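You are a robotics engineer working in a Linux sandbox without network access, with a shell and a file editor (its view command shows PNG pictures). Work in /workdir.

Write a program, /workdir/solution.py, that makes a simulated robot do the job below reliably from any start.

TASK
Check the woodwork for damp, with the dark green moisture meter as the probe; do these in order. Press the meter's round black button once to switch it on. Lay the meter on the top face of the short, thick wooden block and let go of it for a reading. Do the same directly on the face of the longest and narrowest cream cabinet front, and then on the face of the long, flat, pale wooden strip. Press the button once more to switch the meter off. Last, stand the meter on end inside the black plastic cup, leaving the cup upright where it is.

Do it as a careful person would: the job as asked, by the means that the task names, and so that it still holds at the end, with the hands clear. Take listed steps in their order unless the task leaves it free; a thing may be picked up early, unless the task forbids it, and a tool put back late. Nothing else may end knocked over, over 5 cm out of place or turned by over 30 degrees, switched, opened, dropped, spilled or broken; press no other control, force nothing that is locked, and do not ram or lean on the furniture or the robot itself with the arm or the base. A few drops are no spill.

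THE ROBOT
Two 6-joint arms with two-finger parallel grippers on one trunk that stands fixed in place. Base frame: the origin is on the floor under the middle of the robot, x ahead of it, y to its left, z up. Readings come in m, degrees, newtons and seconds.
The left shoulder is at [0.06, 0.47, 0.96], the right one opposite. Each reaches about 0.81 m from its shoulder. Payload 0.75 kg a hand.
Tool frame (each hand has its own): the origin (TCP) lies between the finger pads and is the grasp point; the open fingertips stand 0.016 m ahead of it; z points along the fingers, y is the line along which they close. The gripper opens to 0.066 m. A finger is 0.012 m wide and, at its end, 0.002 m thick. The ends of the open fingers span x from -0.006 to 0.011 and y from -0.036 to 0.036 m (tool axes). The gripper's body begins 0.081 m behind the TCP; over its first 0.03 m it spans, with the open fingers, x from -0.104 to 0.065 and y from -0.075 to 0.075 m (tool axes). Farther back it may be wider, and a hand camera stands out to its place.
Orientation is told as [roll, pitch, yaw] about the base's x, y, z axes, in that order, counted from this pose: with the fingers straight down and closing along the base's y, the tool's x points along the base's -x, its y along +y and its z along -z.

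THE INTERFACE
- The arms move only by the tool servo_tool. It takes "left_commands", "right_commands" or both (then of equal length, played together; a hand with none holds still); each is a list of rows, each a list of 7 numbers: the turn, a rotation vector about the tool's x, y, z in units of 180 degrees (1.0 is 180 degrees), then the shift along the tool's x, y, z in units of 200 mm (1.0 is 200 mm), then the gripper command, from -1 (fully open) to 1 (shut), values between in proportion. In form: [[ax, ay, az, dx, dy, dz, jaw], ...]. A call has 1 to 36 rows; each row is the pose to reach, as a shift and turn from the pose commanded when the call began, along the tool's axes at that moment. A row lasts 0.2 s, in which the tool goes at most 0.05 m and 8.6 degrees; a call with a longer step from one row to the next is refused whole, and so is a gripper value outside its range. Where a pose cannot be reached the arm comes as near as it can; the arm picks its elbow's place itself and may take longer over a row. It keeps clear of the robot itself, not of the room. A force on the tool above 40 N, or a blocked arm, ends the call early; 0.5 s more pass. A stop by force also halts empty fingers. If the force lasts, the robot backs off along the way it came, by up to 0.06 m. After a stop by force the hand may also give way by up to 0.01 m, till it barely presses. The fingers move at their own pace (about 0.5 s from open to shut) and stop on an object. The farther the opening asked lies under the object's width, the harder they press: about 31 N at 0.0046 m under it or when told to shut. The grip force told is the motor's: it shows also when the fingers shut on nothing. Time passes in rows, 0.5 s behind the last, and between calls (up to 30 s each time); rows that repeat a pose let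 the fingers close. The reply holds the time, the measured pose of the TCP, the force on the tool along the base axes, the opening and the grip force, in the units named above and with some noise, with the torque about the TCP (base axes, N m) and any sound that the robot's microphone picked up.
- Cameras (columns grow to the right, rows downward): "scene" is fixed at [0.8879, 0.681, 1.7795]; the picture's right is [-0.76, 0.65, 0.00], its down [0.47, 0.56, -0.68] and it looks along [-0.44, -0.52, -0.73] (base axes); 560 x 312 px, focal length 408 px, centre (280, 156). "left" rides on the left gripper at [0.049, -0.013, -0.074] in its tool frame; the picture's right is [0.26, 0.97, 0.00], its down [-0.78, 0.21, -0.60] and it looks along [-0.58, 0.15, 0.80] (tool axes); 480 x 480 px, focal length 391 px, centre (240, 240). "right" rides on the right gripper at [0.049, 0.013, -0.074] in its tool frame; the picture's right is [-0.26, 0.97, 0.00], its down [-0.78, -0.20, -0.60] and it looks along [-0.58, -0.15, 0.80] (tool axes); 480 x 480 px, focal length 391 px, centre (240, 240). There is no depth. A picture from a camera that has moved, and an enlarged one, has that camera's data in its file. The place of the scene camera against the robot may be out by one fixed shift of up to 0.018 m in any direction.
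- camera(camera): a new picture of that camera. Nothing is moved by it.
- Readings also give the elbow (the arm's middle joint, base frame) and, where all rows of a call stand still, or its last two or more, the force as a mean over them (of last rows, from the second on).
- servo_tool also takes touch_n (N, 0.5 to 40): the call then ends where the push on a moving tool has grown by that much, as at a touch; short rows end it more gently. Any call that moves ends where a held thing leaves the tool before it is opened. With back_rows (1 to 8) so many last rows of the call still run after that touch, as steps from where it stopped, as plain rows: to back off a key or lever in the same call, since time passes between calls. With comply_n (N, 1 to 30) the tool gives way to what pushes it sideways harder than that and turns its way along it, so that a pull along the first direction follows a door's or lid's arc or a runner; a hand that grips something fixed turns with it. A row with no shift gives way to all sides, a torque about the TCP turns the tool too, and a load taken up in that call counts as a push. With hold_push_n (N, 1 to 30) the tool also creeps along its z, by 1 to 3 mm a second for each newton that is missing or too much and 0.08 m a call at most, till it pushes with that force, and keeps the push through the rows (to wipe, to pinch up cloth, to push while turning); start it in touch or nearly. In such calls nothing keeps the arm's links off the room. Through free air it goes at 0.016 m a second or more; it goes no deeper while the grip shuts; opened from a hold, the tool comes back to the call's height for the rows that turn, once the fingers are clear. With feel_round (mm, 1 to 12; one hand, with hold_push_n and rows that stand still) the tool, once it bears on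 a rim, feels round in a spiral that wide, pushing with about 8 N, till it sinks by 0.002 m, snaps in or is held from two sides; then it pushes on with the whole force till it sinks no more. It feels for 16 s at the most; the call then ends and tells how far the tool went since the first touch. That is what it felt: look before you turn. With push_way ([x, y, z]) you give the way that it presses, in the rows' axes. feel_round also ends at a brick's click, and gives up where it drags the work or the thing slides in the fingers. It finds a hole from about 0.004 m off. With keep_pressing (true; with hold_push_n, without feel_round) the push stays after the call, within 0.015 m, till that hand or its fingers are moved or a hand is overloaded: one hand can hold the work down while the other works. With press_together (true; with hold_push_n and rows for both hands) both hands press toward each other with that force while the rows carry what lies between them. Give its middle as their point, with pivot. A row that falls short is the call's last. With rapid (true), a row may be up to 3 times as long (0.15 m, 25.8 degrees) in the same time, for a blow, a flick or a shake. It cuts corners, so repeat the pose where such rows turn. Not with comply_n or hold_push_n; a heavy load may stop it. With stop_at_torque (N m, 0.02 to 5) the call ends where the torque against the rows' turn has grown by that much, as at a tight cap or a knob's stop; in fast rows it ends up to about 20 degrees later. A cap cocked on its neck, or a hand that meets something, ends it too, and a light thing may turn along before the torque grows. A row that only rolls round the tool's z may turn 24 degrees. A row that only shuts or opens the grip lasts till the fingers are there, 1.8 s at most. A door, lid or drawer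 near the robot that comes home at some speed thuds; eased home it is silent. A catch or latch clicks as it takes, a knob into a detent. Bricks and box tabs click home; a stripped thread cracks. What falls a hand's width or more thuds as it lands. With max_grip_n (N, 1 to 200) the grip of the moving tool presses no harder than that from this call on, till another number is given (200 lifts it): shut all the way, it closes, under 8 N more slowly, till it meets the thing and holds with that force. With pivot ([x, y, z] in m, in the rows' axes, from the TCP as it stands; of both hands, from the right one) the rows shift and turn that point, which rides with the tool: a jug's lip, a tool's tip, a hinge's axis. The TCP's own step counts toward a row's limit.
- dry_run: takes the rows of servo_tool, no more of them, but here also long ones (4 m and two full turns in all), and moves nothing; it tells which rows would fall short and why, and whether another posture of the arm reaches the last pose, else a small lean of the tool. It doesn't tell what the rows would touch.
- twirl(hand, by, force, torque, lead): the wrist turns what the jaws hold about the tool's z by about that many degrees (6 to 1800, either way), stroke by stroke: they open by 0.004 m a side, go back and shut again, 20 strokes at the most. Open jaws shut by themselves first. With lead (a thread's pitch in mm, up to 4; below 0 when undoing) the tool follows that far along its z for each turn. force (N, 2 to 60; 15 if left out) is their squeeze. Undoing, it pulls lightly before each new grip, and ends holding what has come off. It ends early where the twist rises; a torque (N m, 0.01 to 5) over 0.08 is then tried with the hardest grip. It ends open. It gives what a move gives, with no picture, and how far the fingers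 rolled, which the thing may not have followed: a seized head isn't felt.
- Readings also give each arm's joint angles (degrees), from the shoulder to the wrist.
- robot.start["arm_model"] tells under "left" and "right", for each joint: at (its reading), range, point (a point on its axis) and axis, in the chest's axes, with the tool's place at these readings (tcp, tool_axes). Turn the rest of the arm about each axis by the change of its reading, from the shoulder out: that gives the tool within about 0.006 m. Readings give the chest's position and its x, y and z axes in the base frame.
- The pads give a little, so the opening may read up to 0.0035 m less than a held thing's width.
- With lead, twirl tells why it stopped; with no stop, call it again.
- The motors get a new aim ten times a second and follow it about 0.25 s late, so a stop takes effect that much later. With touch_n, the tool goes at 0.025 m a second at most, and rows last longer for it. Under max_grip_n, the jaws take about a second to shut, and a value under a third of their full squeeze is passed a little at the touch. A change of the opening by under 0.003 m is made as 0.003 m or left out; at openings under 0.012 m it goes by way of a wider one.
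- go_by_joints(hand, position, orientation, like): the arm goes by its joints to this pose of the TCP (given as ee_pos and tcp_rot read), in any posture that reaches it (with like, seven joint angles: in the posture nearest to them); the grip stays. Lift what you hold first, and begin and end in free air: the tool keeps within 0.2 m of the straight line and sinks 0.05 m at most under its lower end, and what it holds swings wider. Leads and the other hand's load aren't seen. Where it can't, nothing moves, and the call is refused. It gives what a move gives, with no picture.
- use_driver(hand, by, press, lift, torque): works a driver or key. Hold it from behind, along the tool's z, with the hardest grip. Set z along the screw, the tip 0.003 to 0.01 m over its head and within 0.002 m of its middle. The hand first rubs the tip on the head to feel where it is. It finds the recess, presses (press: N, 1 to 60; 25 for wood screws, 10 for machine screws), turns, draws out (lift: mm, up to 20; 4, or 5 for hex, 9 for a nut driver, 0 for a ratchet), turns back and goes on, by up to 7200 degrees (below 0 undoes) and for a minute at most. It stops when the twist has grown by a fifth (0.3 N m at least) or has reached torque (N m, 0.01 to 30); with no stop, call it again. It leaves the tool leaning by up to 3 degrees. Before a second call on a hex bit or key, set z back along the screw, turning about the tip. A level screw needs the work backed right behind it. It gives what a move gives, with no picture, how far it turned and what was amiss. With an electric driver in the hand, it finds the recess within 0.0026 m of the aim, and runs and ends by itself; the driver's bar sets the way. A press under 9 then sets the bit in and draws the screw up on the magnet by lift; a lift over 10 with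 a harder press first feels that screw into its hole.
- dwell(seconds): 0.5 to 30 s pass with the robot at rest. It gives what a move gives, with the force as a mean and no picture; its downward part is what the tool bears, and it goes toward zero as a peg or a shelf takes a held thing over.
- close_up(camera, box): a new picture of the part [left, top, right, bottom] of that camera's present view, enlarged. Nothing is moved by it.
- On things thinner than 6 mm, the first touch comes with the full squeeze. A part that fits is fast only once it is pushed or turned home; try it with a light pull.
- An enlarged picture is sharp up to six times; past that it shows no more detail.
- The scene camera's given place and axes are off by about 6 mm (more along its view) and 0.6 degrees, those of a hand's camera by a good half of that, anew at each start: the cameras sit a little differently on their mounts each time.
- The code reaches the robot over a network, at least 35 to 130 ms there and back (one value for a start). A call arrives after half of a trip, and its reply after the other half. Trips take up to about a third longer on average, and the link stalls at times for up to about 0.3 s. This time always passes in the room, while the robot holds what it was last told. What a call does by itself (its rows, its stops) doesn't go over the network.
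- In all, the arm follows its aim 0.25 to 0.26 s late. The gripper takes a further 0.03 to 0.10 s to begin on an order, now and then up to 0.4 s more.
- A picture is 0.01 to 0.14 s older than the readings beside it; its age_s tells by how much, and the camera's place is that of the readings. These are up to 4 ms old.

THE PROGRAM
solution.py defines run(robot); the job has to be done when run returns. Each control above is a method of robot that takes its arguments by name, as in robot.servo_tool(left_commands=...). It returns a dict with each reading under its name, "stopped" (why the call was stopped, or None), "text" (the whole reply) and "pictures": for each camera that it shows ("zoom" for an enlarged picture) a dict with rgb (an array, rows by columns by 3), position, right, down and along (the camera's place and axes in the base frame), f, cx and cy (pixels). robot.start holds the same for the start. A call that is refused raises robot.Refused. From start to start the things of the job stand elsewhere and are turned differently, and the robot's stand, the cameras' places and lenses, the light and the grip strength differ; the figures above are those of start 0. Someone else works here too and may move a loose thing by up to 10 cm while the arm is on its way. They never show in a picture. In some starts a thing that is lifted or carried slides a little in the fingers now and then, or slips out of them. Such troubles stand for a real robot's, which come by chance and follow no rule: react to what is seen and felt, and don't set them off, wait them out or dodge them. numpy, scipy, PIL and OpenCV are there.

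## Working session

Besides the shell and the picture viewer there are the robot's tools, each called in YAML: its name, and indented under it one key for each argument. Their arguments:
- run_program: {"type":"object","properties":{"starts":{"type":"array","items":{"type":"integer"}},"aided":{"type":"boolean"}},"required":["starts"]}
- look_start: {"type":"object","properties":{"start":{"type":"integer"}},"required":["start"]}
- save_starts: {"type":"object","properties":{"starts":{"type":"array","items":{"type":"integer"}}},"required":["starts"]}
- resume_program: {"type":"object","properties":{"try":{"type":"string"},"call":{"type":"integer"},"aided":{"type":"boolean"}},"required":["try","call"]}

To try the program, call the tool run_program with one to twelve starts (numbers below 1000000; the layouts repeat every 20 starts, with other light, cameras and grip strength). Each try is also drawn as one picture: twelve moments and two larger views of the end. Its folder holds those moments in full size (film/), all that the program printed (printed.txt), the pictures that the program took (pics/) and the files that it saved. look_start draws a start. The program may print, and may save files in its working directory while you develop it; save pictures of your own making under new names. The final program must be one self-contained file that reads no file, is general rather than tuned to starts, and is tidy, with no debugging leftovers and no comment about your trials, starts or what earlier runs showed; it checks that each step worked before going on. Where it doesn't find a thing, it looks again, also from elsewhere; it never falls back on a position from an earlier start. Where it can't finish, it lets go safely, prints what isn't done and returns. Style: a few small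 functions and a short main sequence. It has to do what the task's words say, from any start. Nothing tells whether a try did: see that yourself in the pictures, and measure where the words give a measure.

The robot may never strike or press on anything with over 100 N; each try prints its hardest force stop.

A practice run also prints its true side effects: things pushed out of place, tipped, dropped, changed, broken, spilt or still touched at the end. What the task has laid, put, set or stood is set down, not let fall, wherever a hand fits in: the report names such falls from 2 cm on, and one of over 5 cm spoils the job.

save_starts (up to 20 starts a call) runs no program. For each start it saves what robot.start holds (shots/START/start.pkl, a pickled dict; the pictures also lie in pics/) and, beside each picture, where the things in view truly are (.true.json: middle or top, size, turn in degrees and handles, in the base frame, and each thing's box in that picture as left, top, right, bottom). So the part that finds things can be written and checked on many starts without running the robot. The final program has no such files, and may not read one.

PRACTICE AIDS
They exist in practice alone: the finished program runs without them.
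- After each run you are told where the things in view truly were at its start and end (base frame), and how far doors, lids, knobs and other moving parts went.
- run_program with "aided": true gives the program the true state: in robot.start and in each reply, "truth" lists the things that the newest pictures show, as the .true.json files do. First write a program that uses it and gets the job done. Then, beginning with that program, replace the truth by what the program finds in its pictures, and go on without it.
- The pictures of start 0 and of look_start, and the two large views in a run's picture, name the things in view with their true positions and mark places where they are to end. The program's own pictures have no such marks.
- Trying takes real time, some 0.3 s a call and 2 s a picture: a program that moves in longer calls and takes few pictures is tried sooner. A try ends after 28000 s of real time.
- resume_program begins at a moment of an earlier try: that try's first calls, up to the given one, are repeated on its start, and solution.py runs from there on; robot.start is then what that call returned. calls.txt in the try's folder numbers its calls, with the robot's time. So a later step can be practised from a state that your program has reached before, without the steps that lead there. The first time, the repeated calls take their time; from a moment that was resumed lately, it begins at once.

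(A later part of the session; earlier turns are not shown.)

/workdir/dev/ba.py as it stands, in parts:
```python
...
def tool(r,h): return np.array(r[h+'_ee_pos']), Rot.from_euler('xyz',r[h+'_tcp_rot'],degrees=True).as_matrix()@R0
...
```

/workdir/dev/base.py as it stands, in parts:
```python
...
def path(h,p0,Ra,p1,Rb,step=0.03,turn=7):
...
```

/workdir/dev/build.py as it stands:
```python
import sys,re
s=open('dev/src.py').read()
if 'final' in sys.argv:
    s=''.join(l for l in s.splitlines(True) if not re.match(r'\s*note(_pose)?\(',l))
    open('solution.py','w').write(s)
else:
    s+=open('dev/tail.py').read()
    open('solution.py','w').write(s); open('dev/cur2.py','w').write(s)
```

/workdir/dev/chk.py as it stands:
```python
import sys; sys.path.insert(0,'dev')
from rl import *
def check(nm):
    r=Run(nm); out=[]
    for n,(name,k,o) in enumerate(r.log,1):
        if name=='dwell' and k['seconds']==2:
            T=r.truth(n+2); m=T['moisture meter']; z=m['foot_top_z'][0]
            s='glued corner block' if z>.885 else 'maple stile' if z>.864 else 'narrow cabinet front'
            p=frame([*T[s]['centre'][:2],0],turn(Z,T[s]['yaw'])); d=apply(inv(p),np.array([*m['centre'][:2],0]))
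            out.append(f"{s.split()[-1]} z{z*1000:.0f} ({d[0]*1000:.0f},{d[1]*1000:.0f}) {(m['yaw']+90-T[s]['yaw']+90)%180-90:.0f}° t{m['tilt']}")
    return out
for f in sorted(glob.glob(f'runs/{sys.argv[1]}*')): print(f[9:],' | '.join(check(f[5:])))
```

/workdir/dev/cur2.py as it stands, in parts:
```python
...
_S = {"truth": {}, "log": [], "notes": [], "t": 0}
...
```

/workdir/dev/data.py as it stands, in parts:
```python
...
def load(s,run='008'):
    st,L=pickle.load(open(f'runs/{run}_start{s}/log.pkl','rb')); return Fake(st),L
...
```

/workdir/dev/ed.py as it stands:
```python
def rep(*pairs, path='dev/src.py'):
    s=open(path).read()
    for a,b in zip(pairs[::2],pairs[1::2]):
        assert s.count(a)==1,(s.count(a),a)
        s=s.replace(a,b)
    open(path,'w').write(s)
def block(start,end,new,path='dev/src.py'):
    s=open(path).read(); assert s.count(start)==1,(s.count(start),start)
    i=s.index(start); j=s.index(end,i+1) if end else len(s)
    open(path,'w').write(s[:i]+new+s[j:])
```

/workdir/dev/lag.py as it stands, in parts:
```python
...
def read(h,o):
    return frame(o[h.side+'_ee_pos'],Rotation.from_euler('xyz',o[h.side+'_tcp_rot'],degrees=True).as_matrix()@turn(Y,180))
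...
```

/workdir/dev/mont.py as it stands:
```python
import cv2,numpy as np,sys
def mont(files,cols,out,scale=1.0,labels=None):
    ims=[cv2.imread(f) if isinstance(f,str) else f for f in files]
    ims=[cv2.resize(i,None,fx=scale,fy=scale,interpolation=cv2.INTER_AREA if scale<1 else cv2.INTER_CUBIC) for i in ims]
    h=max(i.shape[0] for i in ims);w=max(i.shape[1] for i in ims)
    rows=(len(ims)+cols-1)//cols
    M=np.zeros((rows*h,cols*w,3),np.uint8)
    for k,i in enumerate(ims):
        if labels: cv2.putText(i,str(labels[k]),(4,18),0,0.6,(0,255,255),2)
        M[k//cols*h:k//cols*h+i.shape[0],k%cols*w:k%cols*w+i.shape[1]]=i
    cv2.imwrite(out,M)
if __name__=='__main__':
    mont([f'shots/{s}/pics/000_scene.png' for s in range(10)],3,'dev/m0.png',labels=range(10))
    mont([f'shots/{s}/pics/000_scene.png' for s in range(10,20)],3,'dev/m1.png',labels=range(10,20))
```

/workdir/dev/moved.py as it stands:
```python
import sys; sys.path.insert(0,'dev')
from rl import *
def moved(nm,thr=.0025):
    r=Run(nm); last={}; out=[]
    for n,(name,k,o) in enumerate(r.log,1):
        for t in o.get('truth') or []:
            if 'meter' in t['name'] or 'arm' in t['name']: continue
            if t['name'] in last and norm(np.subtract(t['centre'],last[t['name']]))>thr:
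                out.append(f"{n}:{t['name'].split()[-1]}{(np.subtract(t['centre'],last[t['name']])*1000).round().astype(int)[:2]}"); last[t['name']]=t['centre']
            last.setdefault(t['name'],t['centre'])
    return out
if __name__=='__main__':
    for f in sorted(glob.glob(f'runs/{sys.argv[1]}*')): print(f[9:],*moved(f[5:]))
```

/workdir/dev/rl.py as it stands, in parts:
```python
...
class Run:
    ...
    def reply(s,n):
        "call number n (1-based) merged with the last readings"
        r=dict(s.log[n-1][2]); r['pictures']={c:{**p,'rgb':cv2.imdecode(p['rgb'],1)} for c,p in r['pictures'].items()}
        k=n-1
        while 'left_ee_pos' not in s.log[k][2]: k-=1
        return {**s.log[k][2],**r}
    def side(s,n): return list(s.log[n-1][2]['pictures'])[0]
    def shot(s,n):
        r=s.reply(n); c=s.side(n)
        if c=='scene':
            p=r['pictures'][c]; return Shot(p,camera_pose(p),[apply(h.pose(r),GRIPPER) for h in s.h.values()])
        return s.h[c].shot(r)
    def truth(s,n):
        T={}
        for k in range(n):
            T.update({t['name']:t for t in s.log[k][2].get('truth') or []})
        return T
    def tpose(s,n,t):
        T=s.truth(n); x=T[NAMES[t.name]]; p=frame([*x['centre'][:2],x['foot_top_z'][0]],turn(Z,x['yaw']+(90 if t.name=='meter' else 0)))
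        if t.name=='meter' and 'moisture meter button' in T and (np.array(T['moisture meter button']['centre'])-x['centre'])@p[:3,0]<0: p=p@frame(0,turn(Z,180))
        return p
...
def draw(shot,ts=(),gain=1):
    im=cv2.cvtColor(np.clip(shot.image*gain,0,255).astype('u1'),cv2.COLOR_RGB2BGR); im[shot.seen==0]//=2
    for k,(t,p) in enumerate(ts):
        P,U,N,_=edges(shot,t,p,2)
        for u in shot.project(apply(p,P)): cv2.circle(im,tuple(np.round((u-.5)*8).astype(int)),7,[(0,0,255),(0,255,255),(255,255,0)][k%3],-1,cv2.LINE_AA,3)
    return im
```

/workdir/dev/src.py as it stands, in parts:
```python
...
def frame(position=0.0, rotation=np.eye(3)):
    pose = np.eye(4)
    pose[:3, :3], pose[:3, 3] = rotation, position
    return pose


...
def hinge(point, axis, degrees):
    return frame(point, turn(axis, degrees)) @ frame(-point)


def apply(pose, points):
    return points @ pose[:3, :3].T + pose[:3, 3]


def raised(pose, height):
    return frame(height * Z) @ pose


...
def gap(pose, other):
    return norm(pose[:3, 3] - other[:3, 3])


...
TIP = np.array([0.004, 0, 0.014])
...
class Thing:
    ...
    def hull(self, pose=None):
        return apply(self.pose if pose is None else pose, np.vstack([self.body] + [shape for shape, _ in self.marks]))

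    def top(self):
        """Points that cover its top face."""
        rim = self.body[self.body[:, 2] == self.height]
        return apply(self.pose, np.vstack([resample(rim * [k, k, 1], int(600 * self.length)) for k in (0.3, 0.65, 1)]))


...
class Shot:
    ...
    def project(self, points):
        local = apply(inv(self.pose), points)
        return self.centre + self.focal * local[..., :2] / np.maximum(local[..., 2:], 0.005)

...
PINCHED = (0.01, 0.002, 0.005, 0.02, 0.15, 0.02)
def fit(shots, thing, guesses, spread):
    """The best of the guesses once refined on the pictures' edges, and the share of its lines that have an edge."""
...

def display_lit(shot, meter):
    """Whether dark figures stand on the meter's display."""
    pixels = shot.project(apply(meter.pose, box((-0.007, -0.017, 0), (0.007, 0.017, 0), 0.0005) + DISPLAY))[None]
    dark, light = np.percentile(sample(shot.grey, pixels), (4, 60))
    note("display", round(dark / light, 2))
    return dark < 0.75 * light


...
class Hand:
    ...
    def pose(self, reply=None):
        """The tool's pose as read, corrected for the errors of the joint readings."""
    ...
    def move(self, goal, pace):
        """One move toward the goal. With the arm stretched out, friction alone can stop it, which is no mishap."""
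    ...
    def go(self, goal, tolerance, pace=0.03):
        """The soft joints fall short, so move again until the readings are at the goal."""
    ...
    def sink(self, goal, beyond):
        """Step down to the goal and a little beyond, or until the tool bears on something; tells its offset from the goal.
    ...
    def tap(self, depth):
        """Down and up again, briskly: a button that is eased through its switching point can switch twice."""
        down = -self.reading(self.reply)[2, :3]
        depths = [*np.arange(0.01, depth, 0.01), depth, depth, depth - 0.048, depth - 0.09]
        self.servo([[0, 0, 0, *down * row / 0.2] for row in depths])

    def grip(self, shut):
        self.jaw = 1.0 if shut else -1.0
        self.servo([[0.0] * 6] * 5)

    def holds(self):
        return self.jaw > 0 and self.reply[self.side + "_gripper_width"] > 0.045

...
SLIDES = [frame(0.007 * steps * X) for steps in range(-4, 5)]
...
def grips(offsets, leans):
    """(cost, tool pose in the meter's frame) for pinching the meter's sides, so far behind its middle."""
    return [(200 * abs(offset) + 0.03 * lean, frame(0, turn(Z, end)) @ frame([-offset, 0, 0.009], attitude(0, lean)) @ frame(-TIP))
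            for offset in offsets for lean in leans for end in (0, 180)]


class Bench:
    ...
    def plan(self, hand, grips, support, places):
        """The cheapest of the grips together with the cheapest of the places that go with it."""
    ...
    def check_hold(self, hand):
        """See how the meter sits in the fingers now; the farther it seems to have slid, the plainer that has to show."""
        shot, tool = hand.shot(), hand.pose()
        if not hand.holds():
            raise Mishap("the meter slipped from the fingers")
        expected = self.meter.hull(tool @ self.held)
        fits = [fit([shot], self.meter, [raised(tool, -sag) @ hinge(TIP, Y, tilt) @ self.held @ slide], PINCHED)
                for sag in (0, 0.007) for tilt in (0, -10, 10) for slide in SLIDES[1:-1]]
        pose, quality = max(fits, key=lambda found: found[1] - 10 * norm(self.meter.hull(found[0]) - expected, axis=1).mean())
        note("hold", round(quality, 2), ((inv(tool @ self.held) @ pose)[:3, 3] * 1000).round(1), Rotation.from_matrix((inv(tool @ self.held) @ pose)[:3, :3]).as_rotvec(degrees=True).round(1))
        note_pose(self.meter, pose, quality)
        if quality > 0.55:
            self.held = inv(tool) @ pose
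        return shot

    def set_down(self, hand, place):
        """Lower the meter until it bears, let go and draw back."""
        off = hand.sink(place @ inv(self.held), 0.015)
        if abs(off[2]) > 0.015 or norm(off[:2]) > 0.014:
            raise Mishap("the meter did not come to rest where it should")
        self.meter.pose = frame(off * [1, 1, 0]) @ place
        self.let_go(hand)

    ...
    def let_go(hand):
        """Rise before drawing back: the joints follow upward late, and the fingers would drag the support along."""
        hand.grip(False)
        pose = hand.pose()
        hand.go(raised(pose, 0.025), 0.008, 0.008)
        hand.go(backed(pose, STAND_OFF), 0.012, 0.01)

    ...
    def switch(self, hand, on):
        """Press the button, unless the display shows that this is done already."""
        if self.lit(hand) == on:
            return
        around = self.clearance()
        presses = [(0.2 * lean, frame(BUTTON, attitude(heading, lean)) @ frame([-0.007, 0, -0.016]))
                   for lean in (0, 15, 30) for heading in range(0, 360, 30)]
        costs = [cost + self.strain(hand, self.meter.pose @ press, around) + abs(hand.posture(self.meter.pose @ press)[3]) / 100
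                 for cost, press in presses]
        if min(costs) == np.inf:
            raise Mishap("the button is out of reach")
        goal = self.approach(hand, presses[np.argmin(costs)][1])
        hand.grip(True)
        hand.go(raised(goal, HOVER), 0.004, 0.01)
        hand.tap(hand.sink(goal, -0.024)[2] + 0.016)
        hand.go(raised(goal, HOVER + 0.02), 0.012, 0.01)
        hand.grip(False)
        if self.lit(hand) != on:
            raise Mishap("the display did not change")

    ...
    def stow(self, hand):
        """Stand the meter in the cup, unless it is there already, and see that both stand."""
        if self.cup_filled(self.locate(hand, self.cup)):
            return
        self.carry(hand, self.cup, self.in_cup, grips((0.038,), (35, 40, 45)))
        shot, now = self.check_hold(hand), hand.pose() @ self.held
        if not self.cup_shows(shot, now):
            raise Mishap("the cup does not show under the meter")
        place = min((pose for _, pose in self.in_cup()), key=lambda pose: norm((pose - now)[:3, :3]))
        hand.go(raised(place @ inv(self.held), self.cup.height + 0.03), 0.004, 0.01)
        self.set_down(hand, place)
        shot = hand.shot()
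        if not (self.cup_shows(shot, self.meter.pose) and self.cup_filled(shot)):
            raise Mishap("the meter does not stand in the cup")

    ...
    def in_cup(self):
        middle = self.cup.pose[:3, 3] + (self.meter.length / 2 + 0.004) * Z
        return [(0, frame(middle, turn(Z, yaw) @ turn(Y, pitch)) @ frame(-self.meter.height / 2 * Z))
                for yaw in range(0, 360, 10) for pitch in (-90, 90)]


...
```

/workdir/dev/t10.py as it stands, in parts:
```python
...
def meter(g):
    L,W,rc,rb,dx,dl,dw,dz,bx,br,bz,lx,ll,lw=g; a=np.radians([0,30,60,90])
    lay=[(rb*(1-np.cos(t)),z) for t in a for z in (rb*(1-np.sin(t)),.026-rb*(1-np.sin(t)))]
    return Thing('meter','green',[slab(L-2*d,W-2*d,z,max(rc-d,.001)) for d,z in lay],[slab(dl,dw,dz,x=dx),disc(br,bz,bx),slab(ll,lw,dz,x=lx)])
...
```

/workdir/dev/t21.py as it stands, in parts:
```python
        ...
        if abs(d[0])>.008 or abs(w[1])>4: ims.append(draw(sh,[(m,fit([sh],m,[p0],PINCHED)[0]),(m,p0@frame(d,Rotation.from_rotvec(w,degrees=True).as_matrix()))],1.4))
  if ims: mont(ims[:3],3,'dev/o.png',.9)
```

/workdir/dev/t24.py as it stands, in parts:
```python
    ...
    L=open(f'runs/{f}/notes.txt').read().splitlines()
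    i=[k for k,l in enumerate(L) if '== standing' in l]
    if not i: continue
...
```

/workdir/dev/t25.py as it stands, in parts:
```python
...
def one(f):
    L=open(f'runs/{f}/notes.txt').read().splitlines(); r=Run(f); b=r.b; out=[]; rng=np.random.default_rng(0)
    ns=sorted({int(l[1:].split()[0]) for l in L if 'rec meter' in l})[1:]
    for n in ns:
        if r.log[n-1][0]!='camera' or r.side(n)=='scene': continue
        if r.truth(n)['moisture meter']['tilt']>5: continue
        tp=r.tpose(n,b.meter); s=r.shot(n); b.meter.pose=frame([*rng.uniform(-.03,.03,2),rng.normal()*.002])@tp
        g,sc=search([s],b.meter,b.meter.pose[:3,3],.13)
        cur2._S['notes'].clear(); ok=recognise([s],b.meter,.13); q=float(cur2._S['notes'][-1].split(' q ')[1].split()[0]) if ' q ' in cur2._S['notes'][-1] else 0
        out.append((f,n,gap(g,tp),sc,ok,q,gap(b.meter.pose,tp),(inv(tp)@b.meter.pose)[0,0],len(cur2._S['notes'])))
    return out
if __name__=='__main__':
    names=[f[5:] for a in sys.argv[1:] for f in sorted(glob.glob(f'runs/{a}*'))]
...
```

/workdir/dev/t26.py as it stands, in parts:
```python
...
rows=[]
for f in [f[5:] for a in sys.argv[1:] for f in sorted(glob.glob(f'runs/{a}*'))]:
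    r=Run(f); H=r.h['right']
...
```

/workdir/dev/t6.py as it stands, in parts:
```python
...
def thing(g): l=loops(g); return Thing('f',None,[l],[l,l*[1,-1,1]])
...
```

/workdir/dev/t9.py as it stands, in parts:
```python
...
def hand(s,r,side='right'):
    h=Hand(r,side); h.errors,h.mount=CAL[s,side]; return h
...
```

```bash
cd /workdir && python3 - <<'E'
import sys; sys.path.insert(0,'dev')
from ed import *
rep('''    def set_down(self, hand, place):
        """Lower the meter until it bears, let go and draw back."""
        off = hand.sink(place @ inv(self.held), 0.015)''','''    def set_down(self, hand, place, beyond=0.015):
        """Lower the meter until it bears, let go and draw back."""
        off = hand.sink(place @ inv(self.held), beyond)''',
'''        """Rise before drawing back: the joints follow upward late, and the fingers would drag the support along."""
        hand.grip(False)
''','''        """Ease off before opening, and rise before drawing back, so that the fingers stay off the support."""
        hand.move(raised(hand.pose(), 0.01), 0.006)
        hand.grip(False)
''',
'''        hand.go(raised(place @ inv(self.held), self.cup.height + 0.03), 0.004, 0.01)
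        self.set_down(hand, place)''','''        goal = place @ inv(self.held)
        hand.go(raised(goal, self.cup.height + 0.03), 0.004, 0.01)
        over_rim = apply(goal, TIP)[2] - self.cup.top()[0, 2]
        self.set_down(hand, place, over_rim - 0.011)  # fingers that open inside the cup would carry it off''',
'''        hand.tap(hand.sink(goal, -0.024)[2] + 0.016)''','''        overshoot = min(0.016, 0.033 * gap(goal, frame(hand.shoulder)))  # the arm is stiffer near its shoulder
        hand.tap(hand.sink(goal, -0.024)[2] + overshoot)''')
E
python3 dev/build.py; python3 dev/chk.py 022; python3 dev/moved.py 022; grep -B6 -A22 "MISHAP" runs/022_start124/notes.txt | cut -c1-160;  grep -B6 -A12 "MISHAP" runs/022_start132/notes.txt | cut -c1-160
```

```text
start120 block z896 (9,-0) -1° t0 | front z858 (-219,84) 0° t0 | front z850 (79,1) 1° t0 | stile z869 (-67,-2) 0° t0
start121 block z896 (2,1) 1° t0 | front z858 (-81,100) 0° t0 | front z850 (77,-1) 1° t0 | stile z869 (62,-4) 0° t0
start122 block z896 (-0,5) 75° t0 | front z858 (-141,85) 0° t0 | front z850 (82,2) 1° t0 | stile z869 (10,1) -1° t0
start123 block z896 (15,5) 75° t0 | front z858 (-178,95) 0° t0 | front z850 (77,-0) 0° t0 | stile z869 (-34,-4) 1° t0
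start124 block z896 (1,2) 0° t0 | front z858 (-123,88) 0° t0 | front z850 (75,-3) 1° t0 | stile z869 (14,-4) -1° t0
start125 block z896 (1,-3) 76° t0 | front z858 (-218,82) 1° t0 | front z850 (79,3) 0° t0 | stile z869 (-57,-2) 0° t0
start126 block z896 (-2,-1) 15° t0 | front z858 (-117,91) 1° t0 | front z850 (77,2) 0° t0 | stile z869 (16,-1) 0° t0
start127 block z896 (1,-2) -60° t0 | front z858 (-218,90) 0° t0 | front z850 (74,-0) 1° t0 | stile z869 (-75,-0) 0° t0
start128 block z896 (11,-1) 0° t0 | front z858 (-123,87) 1° t0 | front z850 (76,-0) 0° t0 | stile z869 (12,-4) 0° t0
start129 block z896 (1,-4) 75° t0 | front z858 (-218,87) -1° t0 | front z850 (77,-0) 1° t0 | stile z869 (-78,-1) 0° t0
start130 block z896 (6,1) -29° t0 | front z858 (-234,84) 0° t0 | front z850 (80,3) 0° t0 | stile z869 (-77,-1) 0° t0
start132 block z896 (11,0) -3° t0 | front z858 (-185,85) 1° t0 | front z850 (78,4) 0° t0 | stile z869 (-35,1) -1° t0
start120 279:cup[3 1]
start121 262:cup[ 0 -6] 263:cup[-2 -2] 266:cup[-3 -2]
start122 269:cup[3 0]
start123 207:stile[-3  0]
start124 288:cup[2 2]
start125 252:cup[-3  2] 253:cup[-6 -3] 254:cup[-2  1] 256:cup[ 2 -1] 258:cup[4 0] 259:cup[0 3]
start126
start127 268:cup[3 2]
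start128 255:cup[ -8 -15] 259:stile[-3  1] 261:cup[-1  1] 264:cup[3 6] 266:cup[1 7] 267:cup[-2  8] 268:cup[-53 -18] 272:cup[-4 -1] 273:cup[38 56] 276:cup[-21   7] 279:cup[ -58 -187]
start129 262:cup[3 0] 264:cup[-3  0]
start130 260:cup[3 0]
start132 279:cup[3 0]
[236 379s] rec cup [0.75]
[236 379s]     cup q 0.88 at [ 0.563 -0.227  0.887] yaw 23 err [ 5.8  1.  -0.2] 24.2 tilt 0
[237 379s] plan right cup 37.5 lean 45 tip [-0.038  0.     0.009] posture [  0.53 -46.82  73.39 -85.4 ]
[240 385s]     meter q 0.92 at [0.431 0.    0.879] yaw 88 err [ 7.6  3.1 -2.8] -0.4 tilt 0
[247 395s] sink 3 [ 1.4 -0.1 -0.2] [3.1, 2.1, 5.5]
[249 400s] STOP stopped in row 7 (right hand): the held thing left the tool; the commanded pose is now the measured 
[249 400s] MISHAP the meter slipped from the fingers
[254 409s] rec cup [0.71]
[254 409s]     cup q 0.86 at [ 0.564 -0.227  0.887] yaw -173 err [ 6.8  1.  -0.2] 8.3 tilt 0
[254 409s] green 0.026201423
[257 412s] rec meter [0.54]
[257 412s]     meter q 0.47 at [ 0.429 -0.012  0.869] yaw -89 err [  7.7  -7.6 -13.2] 3.5 tilt 0
[257 412s] rec meter [0.57 0.6  0.54 0.42 0.35]
[257 412s]     meter q 0.75 at [0.428 0.    0.863] yaw 88 err [  7.2   4.4 -19.5] 0.2 tilt 0
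[260 416s] rec cup [0.72]
[260 416s]     cup q 0.94 at [ 0.564 -0.227  0.887] yaw 16 err [ 6.6  1.4 -0.3] 17.0 tilt 0
[261 416s] plan right cup 40.9 lean 45 tip [-0.038  0.     0.009] posture [  0.53 -46.8   73.45 -85.51]
[264 422s]     meter q 0.89 at [ 0.429 -0.001  0.88 ] yaw 88 err [ 7.6  3.3 -2.4] -0.3 tilt 0
[270 431s] sink 4 [-0.3  0.2 -2. ] [-0.3, -1.4, 4.3]
[277 444s] hold 0.77 [-2.5 -0.4  1.8] [ 0.4 -0.4  0.5]
[277 444s]     meter q 0.77 at [ 0.562 -0.226  1.043] yaw -164 err [ 7.5  0.9 -0.4] -34.0 tilt 89
[277 444s]     cup q 0.87 at [ 0.564 -0.228  0.887] yaw 21 err [ 7.   0.4 -0.3] 21.7 tilt 0
[293 465s] sink 16 [ 1.6  0.2 -1.4] [1.5, 5.3, 16.0]
[300 474s]     cup q 0.96 at [ 0.56  -0.227  0.887] yaw 20 err [ 4.9  0.2 -0.1] 21.5 tilt 0
[300 474s] green 0.6859839
[301 480s] cpu 50
[103 189s] rec meter [0.47]
[103 189s]     meter q 0.85 at [ 0.73  -0.33   0.908] yaw 0 err [-3.6  0.8 -1.1] -0.7 tilt 0
[103 189s] plan right cabinet front 74.5 lean 38 tip [0.    0.    0.009] posture [  0.43  44.54  30.23 -69.26]
[106 194s]     meter q 0.83 at [ 0.73  -0.33   0.907] yaw 1 err [-4.2  0.6 -1.6] -0.0 tilt 0
[112 203s] sink 8 [-1.1  4.3 -0.4] [5.5, 3.5, 8.2]
[114 207s] STOP stopped in row 5 (right hand): the held thing left the tool; the commanded pose is now the measured 
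[114 207s] MISHAP the meter slipped from the fingers
[119 216s] rec meter [0.35]
[119 216s]     meter q 0.34 at [ 0.776 -0.319  0.872] yaw -176 err [ 43.8  11.7 -36.8] 2.0 tilt 0
[119 216s] rec meter [0.29 0.33 0.35 0.49 0.44]
[119 216s]     meter q 0.79 at [ 0.729 -0.329  0.906] yaw 1 err [-2.6  1.7 -3.5] -0.8 tilt 0
[119 216s] plan right cabinet front 77.5 lean 38 tip [0.    0.    0.009] posture [  0.43  44.54  30.23 -69.26]
[122 222s]     meter q 0.83 at [ 0.729 -0.33   0.906] yaw 2 err [-2.7  0.9 -2.8] -0.4 tilt 0
[129 232s] sink 10 [-0.7  4.8 -1.8] [4.7, 4.5, 8.5]
[136 244s] hold 0.81 [ 1.  -0.4 -1.6] [-0.2 -0.8 -0.6]
[136 244s]     meter q 0.81 at [0.312 0.005 0.929] yaw 88 err [-3.1  5.8 -2.3] -0.8 tilt 3
[144 255s] sink 8 [ 0.3  2.7 -4.1] [1.3, -0.7, 11.9]
[151 266s]     meter q 0.84 at [0.311 0.002 0.867] yaw 89 err [-3.3  6.2 -4.4] 0.0 tilt 0
[151 266s] laid [ 0.   3.2 -5.7]
```

```bash
cd /workdir && cat > dev/t27.py <<'E'
import sys,re; sys.path.insert(0,'dev')
from rl import *
ims=[]
for f in [f[5:] for a in sys.argv[1:] for f in sorted(glob.glob(f'runs/{a}*'))]:
    L=open(f'runs/{f}/notes.txt').read().splitlines()
    i=[k for k,l in enumerate(L) if '== standing' in l]
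    if not i: continue
    h=[k for k in range(i[0],len(L)) if ' hold ' in L[k]]
    if not h: continue
    pl=[l for l in L[i[0]:h[-1]] if ' plan ' in l][-1]
    n=int(L[h[-1]][1:].split()[0]); r=Run(f); p=r.h['right'].pose(r.reply(n))
    g=lambda l: np.array(re.findall(r'-?\d+\.?\d*',l.split('err')[1]),float)
    print(f[4:],pl.split('lean')[1][:22],'now',round(np.degrees(np.arccos(-p[2,2]))),L[h[-1]].split('hold')[1],'true tilt',g(L[h[-1]+1])[4],'err-cup',(g(L[h[-1]+1])[:3]-g(L[h[-1]+2])[:3]).round())
E
python3 dev/t27.py 018 021 022
```

```text
start61  35 tip [ 0.038 -0.    now 55  0.85 [-6.2  0.7 -0.5] [-0.   0.7 -1. ] true tilt 89.0 err-cup [-1. -1.  2.]
start65  35 tip [ 0.038 -0.    now 56  0.73 [-1.3 -0.5  0.7] [0.2 0.2 0.4] true tilt 90.0 err-cup [-1. -0.  0.]
start66  35 tip [-0.038  0.    now 55  0.73 [-0.5 -0.1  1.7] [ 0.1 -0.7 -0.1] true tilt 90.0 err-cup [-1.  0. -2.]
start67  40 tip [-0.038  0.    now 50  0.73 [-0.4 -1.1  1.5] [ 0.  -0.9 -0.9] true tilt 90.0 err-cup [-2. -0. -2.]
start68  35 tip [ 0.038 -0.    now 55  0.86 [-4.3 -0.7  0.9] [0.5 0.8 0.3] true tilt 90.0 err-cup [-0.  0. -2.]
start71  45 tip [-0.038  0.    now 45  0.81 [-2.3 -0.3  1.7] [ 0.5 -0.8 -0.7] true tilt 89.0 err-cup [ 2. -1. -1.]
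start73  40 tip [-0.038  0.    now 50  0.79 [-1.9 -0.3  2. ] [ 0.1 -1.6 -0.3] true tilt 89.0 err-cup [ 1. -2.  6.]
start74  40 tip [-0.038  0.    now 50  0.78 [ 0.3  0.1 -4.3] [ 0.5  6.4 -0.1] true tilt 96.0 err-cup [-2. -1. -0.]
start76  45 tip [-0.038  0.    now 45  0.78 [-2.  -0.4  1.6] [ 0.2 -1.5 -0.3] true tilt 89.0 err-cup [-0. -2. -1.]
start77  35 tip [-0.038  0.    now 55  0.75 [-0.8 -0.7  1.4] [ 0.  -0.  -0.3] true tilt 90.0 err-cup [-2.  0. -0.]
start78  40 tip [ 0.038 -0.    now 51  0.83 [ 0.1 -0.1  1.8] [-0.3  1.6 -0.4] true tilt 90.0 err-cup [ 2.  0. -4.]
start79  35 tip [ 0.038 -0.    now 55  0.77 [-2.3  0.4  2.3] [0.2 0.6 0.3] true tilt 89.0 err-cup [ 1.  1. -4.]
start100  35 tip [ 0.038 -0.    now 55  0.77 [-2.3 -0.1  0.7] [ 0.1  0.5 -0.1] true tilt 90.0 err-cup [-2. -0.  2.]
start102  35 tip [-0.038  0.    now 55  0.82 [-0.6 -0.1  1. ] [-0.4 -0.4  0.2] true tilt 90.0 err-cup [-1.  1. -1.]
start103  35 tip [ 0.038 -0.    now 56  0.84 [-3.9  0.   0.4] [ 0.3 -0.3 -0.3] true tilt 90.0 err-cup [-0. -1. -0.]
start104  40 tip [-0.038  0.    now 50  0.84 [-1.3  0.1  2.4] [-0.2 -1.1  0.3] true tilt 89.0 err-cup [-0.  3. -0.]
start105  35 tip [ 0.038 -0.    now 56  0.76 [1.7 0.3 2.4] [ 0.3 -0.1 -0.2] true tilt 91.0 err-cup [ 0. -0.  0.]
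start107  40 tip [-0.038  0.    now 50  0.76 [-0.1 -0.5  1.9] [-0.4 -1.5 -0.2] true tilt 89.0 err-cup [-2. -0. -1.]
start109  35 tip [ 0.038 -0.    now 56  0.78 [-2.5  0.1 -2.1] [ 0.2 -2.4  0.3] true tilt 91.0 err-cup [-0. -1.  0.]
start110  35 tip [ 0.038 -0.    now 55  0.73 [-5.1  0.8 -0.8] [ 0.3 -0.  -1.1] true tilt 91.0 err-cup [-1.  0. -1.]
start115  35 tip [ 0.038 -0.    now 55  0.67 [-5.   0.8 -3.7] [-0.2 -3.  -0.1] true tilt 93.0 err-cup [-1. -0. -0.]
start117  45 tip [-0.038  0.    now 45  0.77 [-2.   0.3  1.3] [0.3 0.2 0.2] true tilt 90.0 err-cup [ 1.  2. -0.]
start119  35 tip [ 0.038 -0.    now 55  0.79 [-3.9 -0.5  2.2] [0.7 1.  0.4] true tilt 90.0 err-cup [-0.  2. -6.]
start120  35 tip [ 0.038 -0.    now 56  0.8 [-4.3 -0.4 -0.2] [-0.1  0.2  0.1] true tilt 90.0 err-cup [-2. -1.  0.]
start121  45 tip [ 0.038 -0.    now 45  0.86 [-6.5  0.6 -7.7] [ 0.1 -7.2  0.3] true tilt 88.0 err-cup [ 3.  8. -2.]
start122  35 tip [-0.038  0.    now 55  0.77 [0.9 0.3 1.2] [-0.1 -1.1  0. ] true tilt 89.0 err-cup [-2.  0. -0.]
start123  40 tip [ 0.038 -0.    now 51  0.82 [0.  0.7 1.6] [ 0.   0.9 -0.5] true tilt 91.0 err-cup [ 1. -0. -4.]
start124  45 tip [-0.038  0.    now 45  0.77 [-2.5 -0.4  1.8] [ 0.4 -0.4  0.5] true tilt 89.0 err-cup [ 0.  0. -0.]
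start125  45 tip [ 0.038 -0.    now 45  0.81 [ 0.7  0.8 -7. ] [ 0.4 -8.9 -0.1] true tilt 89.0 err-cup [7. 1. 1.]
start126  40 tip [ 0.038 -0.    now 50  0.86 [-8.6 -0.  -0.9] [ 0.2  1.8 -0.4] true tilt 89.0 err-cup [ 1. -0. -4.]
start127  35 tip [-0.038  0.    now 55  0.8 [-0.2 -0.7  1.9] [-0.  -1.7 -0.5] true tilt 89.0 err-cup [-1. -0. -1.]
start128  45 tip [ 0.038 -0.    now 46  0.87 [ 6.6  0.2 -5.7] [ 0.2 -9.  -0. ] true tilt 90.0 err-cup [5. 7. 0.]
start129  35 tip [ 0.038 -0.    now 55  0.75 [ 1.5 -0.1  2.8] [ 0.2  0.2 -0.3] true tilt 90.0 err-cup [-2.  0. -0.]
start130  35 tip [ 0.038 -0.    now 55  0.78 [-4.3  0.2 -0.4] [-0.1  0.   0.2] true tilt 90.0 err-cup [-1. -0. -2.]
start132  40 tip [-0.038  0.    now 51  0.74 [-1.2  0.1  2.8] [-0.3 -1.3  0. ] true tilt 90.0 err-cup [-2.  0. -1.]
```

```bash
cd /workdir && cat > dev/t28.py <<'E'
import sys,re; sys.path.insert(0,'dev')
from rl import *
ims=[]
for f in sys.argv[1:]:
    L=open(f'runs/{f}/notes.txt').read().splitlines()
    h=[k for k in range(len(L)) if ' hold ' in L[k]]; n=int(L[h[-1]][1:].split()[0]); r=Run(f); b=r.b; H=r.h['right']
    pl=[l for l in L if ' plan ' in l][-1]; lean=int(pl.split('lean')[1].split()[0]); x=float(pl.split('tip [')[1].split()[0])
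    grip=grips((.038,),(lean,))[int(x>0)][1]; s=r.shot(n); tool=H.pose(r.reply(n)); held=inv(grip)
    res=[]
    for sag in (0,.007):
      for tilt in (0,-10,10):
        for sl in SLIDES[1:-1]:
            p,q=fit([s],b.meter,[raised(tool,-sag)@hinge(TIP,Y,tilt)@held@sl],PINCHED); d=inv(tool@held)@p
            res.append((q,Rotation.from_matrix(d[:3,:3]).as_rotvec(degrees=True)[1],d[:3,3]*1000,p))
    res.sort(key=lambda x:-x[0]); near=[x for x in res if abs(x[1])<3][0]
    print(f,[(round(x[0],2),round(x[1]),x[2].round().tolist()) for x in res[:3]+[near]])
    for x in (res[0],near): ims.append(cv2.resize(draw(s,[(b.meter,x[3])],gain=1.4)[40:360,50:420],None,fx=1.5,fy=1.5))
cv2.imwrite('dev/o.png',np.vstack([np.hstack(ims[i:i+2]) for i in range(0,len(ims),2)]))
E
python3 dev/t28.py 022_start121 022_start125 022_start128
```

```text
022_start121 [(np.float32(0.87), -7, [-7.0, 1.0, -6.0]), (np.float32(0.86), -7, [-7.0, 1.0, -6.0]), (np.float32(0.85), -7, [-7.0, 1.0, -6.0]), (np.float32(0.83), 2, [-11.0, 0.0, 1.0])]
022_start125 [(np.float32(0.84), -9, [-0.0, 1.0, -8.0]), (np.float32(0.78), -8, [-14.0, 0.0, -11.0]), (np.float32(0.77), -8, [-14.0, 0.0, -11.0]), (np.float32(0.76), 1, [-5.0, 0.0, 0.0])]
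022_start128 [(np.float32(0.8), -9, [6.0, 0.0, -5.0]), (np.float32(0.8), -9, [6.0, 0.0, -5.0]), (np.float32(0.8), -9, [6.0, 0.0, -5.0]), (np.float32(0.79), 2, [2.0, 0.0, 4.0])]
```

View /workdir/dev/o.png

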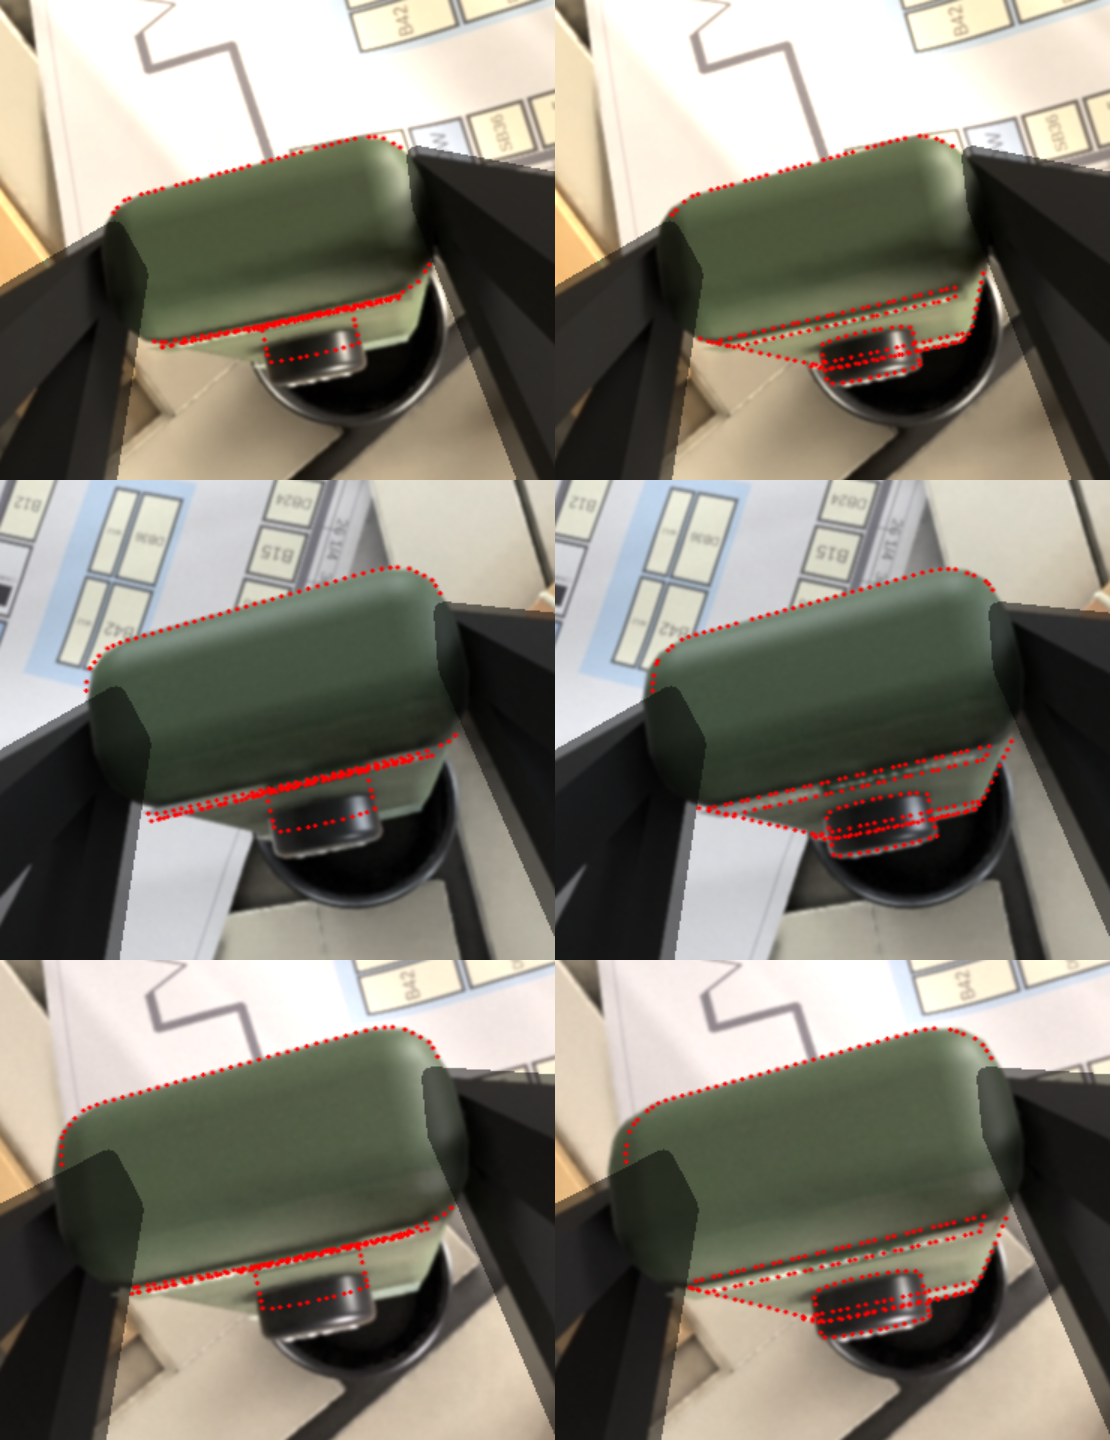

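```bash
cd /workdir && cat > dev/t29.py <<'E'
import sys,re; sys.path.insert(0,'dev')
from rl import *
from multiprocessing import Pool
cv2.setNumThreads(1)
def stray(shot, thing, pose):
    colour = shot.colours[thing.colour] * shot.seen
    outline = cv2.convexHull(shot.project(apply(pose, thing.body)).astype("i4"))
    return cv2.fillConvexPoly(colour.copy(), outline, 0).sum() / max(colour.sum(), 1)
def one(f):
    L=open(f'runs/{f}/notes.txt').read().splitlines(); r=Run(f); b=r.b; out=[]
    for k in [k for k in range(len(L)) if ' hold ' in L[k]]:
        n=int(L[k][1:].split()[0]); H=r.h[r.side(n)]
        pl=[l for l in L[:k] if ' plan ' in l][-1]; lean=int(pl.split('lean')[1].split()[0]); x=float(pl.split('tip [')[1].split()[0])
        s=r.shot(n); tool=H.pose(r.reply(n)); T=r.truth(n); m=T['moisture meter']
        if 'moisture meter button' not in T: continue
        d=np.array(T['moisture meter button']['centre'])-m['centre']
        cands=[g for _,g in grips((x,-x),(lean,)) if abs(apply(g,TIP)[0]-x)<1e-4]
        grip=min(cands,key=lambda g:norm((tool@inv(g))[:3,:3]@np.array([.0148,0,.018])-d)); held=inv(grip); exp=b.meter.hull(tool@held)
        res=[]
        for sag in (0,.007):
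          for tilt in (0,-10,10):
            for sl in SLIDES[1:-1]:
                p,q=fit([s],b.meter,[raised(tool,-sag)@hinge(TIP,Y,tilt)@held@sl],PINCHED)
                res.append((q,stray(s,b.meter,p),norm(b.meter.hull(p)-exp,axis=1).mean(),np.degrees(np.arccos(p[2,2]))-m['tilt'],*((apply(p,.013*Z)-m['centre'])*1000)))
        out.append((f,n,'cup' if 'cup' in pl else 'lay',lean,x,np.array(res)))
    return out
if __name__=='__main__':
    names=[f[5:] for a in sys.argv[1:] for f in sorted(glob.glob(f'runs/{a}*'))]
    with Pool(2) as P: R=sum(P.map(one,names),[])
    pickle.dump(R,open('dev/holds.pkl','wb'))
E
time python3 dev/t29.py 018 021 022; cat > dev/t30.py <<'E'
import pickle,numpy as np
R=pickle.load(open('dev/holds.pkl','rb'))
for k in (0,1,2,4,8):
    for kind in ('cup','lay'):
        E=[];M=[];bad=[]
        for f,n,kd,lean,x,A in R:
            if kd!=kind: continue
            sc=A[:,0]-k*A[:,1]-10*A[:,2]; i=sc.argmax(); E.append(abs(A[i,3]))
            w=np.abs(A[:,3])>4.5; M.append(sc[~w].max()-sc[w].max() if w.any() and (~w).any() else 1)
            if E[-1]>4: bad.append((f[4:],n,lean,round(A[i,3])))
        print(k,kind,len(E),'tilt err',np.percentile(E,(50,90,100)).round(1),'margin',np.sort(M)[:6].round(2),bad)
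E
python3 dev/t30.py
```

```text
0 cup 35 tilt err [ 0.5  1.  11.1] margin [-0.03 -0.02 -0.02  0.02  0.04  0.05] [('start115', 244, 35, 11), ('start121', 255, 45, 9), ('start125', 246, 45, 10)]
0 lay 142 tilt err [ 0.6  1.6 11.4] margin [-0.1  -0.08 -0.08  0.01  0.02  0.04] [('start61', 86, 26, 7), ('start61', 120, 26, 4), ('start110', 117, 45, 5), ('start126', 145, 45, 11)]
1 cup 35 tilt err [0.4 0.9 1.1] margin [0.05 0.07 0.09 0.1  0.12 0.13] []
1 lay 142 tilt err [ 0.6  1.5 11.4] margin [-0.11 -0.09 -0.08  0.01  0.02  0.04] [('start61', 86, 26, 7), ('start61', 120, 26, 4), ('start110', 117, 45, 5), ('start126', 145, 45, 11)]
2 cup 35 tilt err [0.4 0.9 1.1] margin [0.12 0.12 0.13 0.14 0.14 0.16] []
2 lay 142 tilt err [ 0.6  1.5 11.4] margin [-0.12 -0.1  -0.07 -0.02  0.03  0.04] [('start61', 86, 26, 7), ('start110', 117, 45, 5), ('start120', 86, 32, 7), ('start126', 145, 45, 11)]
4 cup 35 tilt err [0.4 0.8 1. ] margin [0.12 0.14 0.16 0.17 0.17 0.17] []
4 lay 142 tilt err [ 0.6  1.5 11.4] margin [-0.14 -0.11 -0.06 -0.04  0.06  0.06] [('start61', 86, 26, 7), ('start110', 117, 45, 5), ('start120', 86, 32, 7), ('start126', 145, 45, 11)]
8 cup 35 tilt err [0.4 0.8 1. ] margin [0.1  0.12 0.14 0.16 0.17 0.17] []
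8 lay 142 tilt err [ 0.6  1.7 11.4] margin [-0.17 -0.14 -0.07 -0.05 -0.01  0.04] [('start61', 86, 26, 7), ('start110', 117, 45, 5), ('start115', 84, 20, 6), ('start120', 86, 32, 7), ('start126', 145, 45, 11)]
real	2m10.675s
user	3m56.923s
sys	0m0.521s
```

```bash
cd /workdir && python3 - <<'E'
import sys; sys.path.insert(0,'dev')
from rl import *
R=pickle.load(open('dev/holds.pkl','rb')); ims=[]
for f,n,kd,lean,x,A in R:
    if (f[4:],n) in [('start61', 86), ('start110', 117), ('start120', 86), ('start126', 145)]:
        sc=A[:,0]-3*A[:,1]-10*A[:,2]; o=np.argsort(-sc); near=[i for i in o if abs(A[i,3])<3][0]
        print(f,n,lean,x,A[o[0]].round(3),A[near].round(3)); print([l for l in open(f'runs/{f}/notes.txt') if l.startswith(f'[{n} ')])
        r=Run(f); s=r.shot(n); ims.append(draw(s,gain=1.3))
cv2.imwrite('dev/o.png',np.vstack([np.hstack(ims[:2]),np.hstack(ims[2:])]))
E
```

```text
018_start61 86 26 0.0 [ 0.655  0.004  0.005  6.661  1.163  0.13  -4.536] [ 0.574  0.012  0.005  1.314  7.884 -2.53  -1.509]
['[86 168s] hold 0.75 [-2.3 -0.3  1. ] [-0.   0.8 -0.4]\n', '[86 168s]     meter q 0.75 at [ 0.691 -0.376  0.943] yaw 158 err [ 5.8 -1.2 -1.4] 0.0 tilt 0\n']
021_start110 117 45 0.036 [ 0.91   0.003  0.006  5.422  5.761 -3.6   -5.369] [ 0.781  0.012  0.003  2.358  5.503 -0.987 -3.706]
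['[117 226s] hold 0.91 [ 3.3  0.2 -2.7] [ 0.6 -5.5  0.9]\n', '[117 226s]     meter q 0.91 at [ 0.369 -0.012  0.906] yaw -91 err [ 5.7 -3.6 -5.3] 0.2 tilt 0\n']
022_start120 86 32 0.0 [  0.688   0.041   0.01    7.472 -10.633   3.418  -1.423] [ 0.608  0.048  0.002  2.327 -2.826  0.767  0.   ]
['[86 167s] hold 0.66 [ 3.3 -0.3  1.4] [-0.2  4.1  0.6]\n', '[86 167s]     meter q 0.66 at [ 0.678 -0.271  0.952] yaw 169 err [-9.3  2.4  0.7] -0.1 tilt 1\n']
022_start126 145 45 0.0 [  0.782   0.011   0.012  11.438   2.973  -1.961 -11.509] [ 0.625  0.008  0.004  0.051  3.683 -0.657 -0.282]
['[145 270s] hold 0.83 [10.1  0.6 -7.9] [  0.4 -13.1   0.2]\n', '[145 270s]     meter q 0.83 at [0.311 0.003 0.912] yaw -91 err [  4.2  -6.4 -10.5] -0.7 tilt 1\n']
```

View /workdir/dev/o.png

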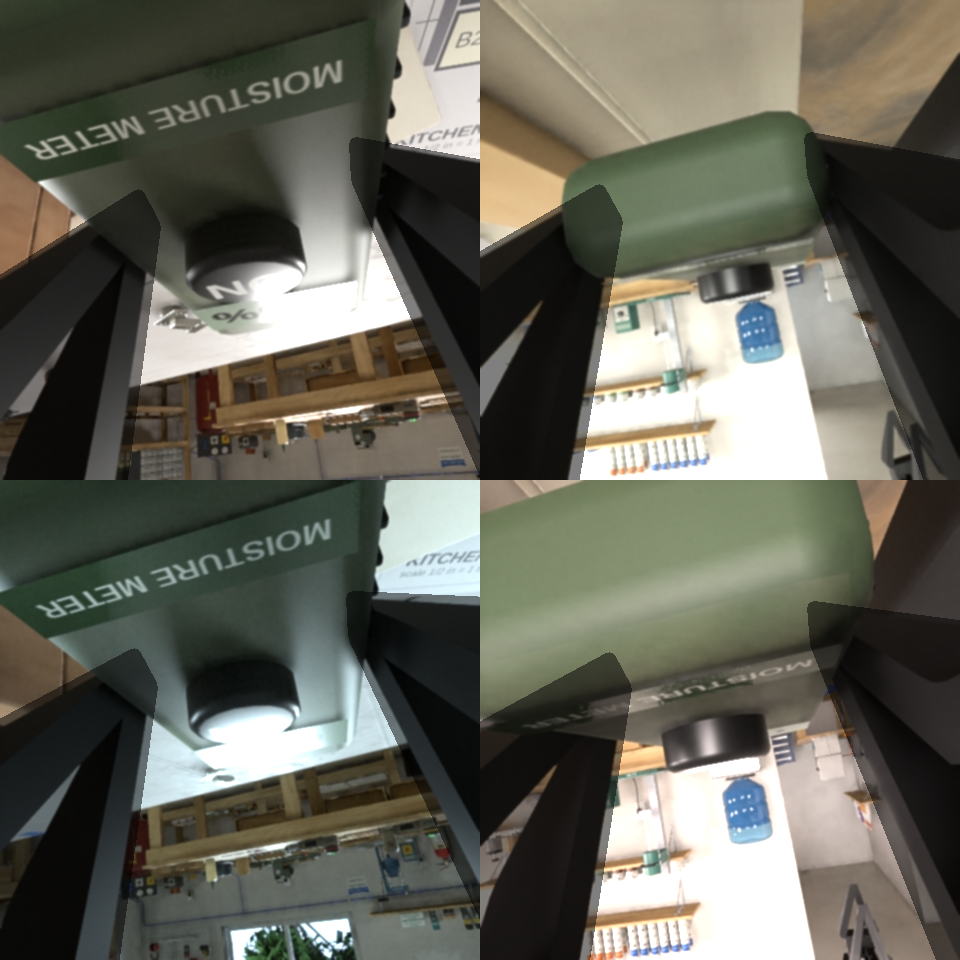

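```bash
cd /workdir && python3 - <<'E'
import sys; sys.path.insert(0,'dev')
from ed import *
rep('''def display_lit(shot, meter):''','''def stray(shot, thing, pose):
    """The share of the thing's colour in the picture that lies outside its outline."""
    colour = shot.colours[thing.colour] * shot.seen
    outline = cv2.convexHull(shot.project(apply(pose, thing.body)).astype("i4"))
    return cv2.fillConvexPoly(colour.copy(), outline, 0).sum() / max(colour.sum(), 1)


def display_lit(shot, meter):''',
'''        pose, quality = max(fits, key=lambda found: found[1] - 10 * norm(self.meter.hull(found[0]) - expected, axis=1).mean())
''','''        doubts = [3 * stray(shot, self.meter, pose) + 10 * norm(self.meter.hull(pose) - expected, axis=1).mean() - quality
                  for pose, quality in fits]
        pose, quality = fits[np.argmin(doubts)]
''')
E
python3 dev/build.py; cat > dev/t31.py <<'E'
import sys,re; sys.path.insert(0,'dev')
from rl import *
for f in [f[5:] for a in sys.argv[1:] for f in sorted(glob.glob(f'runs/{a}*'))]:
    L=open(f'runs/{f}/notes.txt').read().splitlines()
    pl=[l for l in L if 'plan right cup' in l]
    if not pl: continue
    n=int(pl[0][1:].split()[0]); r=Run(f); b=r.b
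    for t in (b.meter,b.cup,b.block,b.strip): t.pose=r.tpose(n,t)
    out=[]
    for lean in (30,35,40,45):
        try: b.plan(b.right,grips((.038,),(lean,)),b.cup,b.in_cup()); out.append(cur2._S['notes'][-1].split()[5])
        except Mishap: out.append('-')
    print(f[4:],out)
E
python3 dev/t31.py 018 022
```

```text
start61 ['40.0', '39.6', '40.0', '40.5']
start65 ['39.3', '39.0', '39.5', '40.3']
start66 ['39.7', '39.3', '40.1', '41.1']
start67 ['39.8', '39.6', '40.3', '41.1']
start68 ['39.5', '39.6', '40.6', '41.9']
start71 ['39.8', '39.0', '40.0', '41.6']
start73 ['39.4', '39.5', '40.5', '41.8']
start74 ['39.1', '39.0', '39.9', '40.9']
start76 ['38.2', '37.8', '39.0', '40.7']
start77 ['38.8', '37.7', '37.8', '39.6']
start78 ['39.8', '39.1', '39.3', '41.1']
start79 ['38.7', '37.5', '38.4', '40.2']
start120 ['39.9', '39.3', '39.5', '39.8']
start121 ['39.7', '39.0', '39.0', '39.1']
start122 ['39.1', '39.0', '39.8', '41.0']
start123 ['38.1', '37.9', '38.7', '39.8']
start124 ['39.7', '39.0', '39.0', '39.1']
start125 ['40.1', '39.6', '39.8', '41.1']
start126 ['39.8', '39.0', '38.9', '39.7']
start127 ['39.2', '38.0', '38.8', '40.7']
start128 ['38.6', '37.6', '37.3', '38.8']
start129 ['39.1', '37.9', '39.1', '41.0']
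start130 ['39.9', '39.3', '39.4', '39.6']
start132 ['39.8', '39.7', '40.5', '41.6']
```

```bash
cd /workdir && sed -i 's/grips((0.038,), (35, 40, 45))/grips((0.038,), (35, 40))/' dev/src.py && python3 dev/build.py && cp dev/src.py dev/src_023.py
```

```text
(no output)
```

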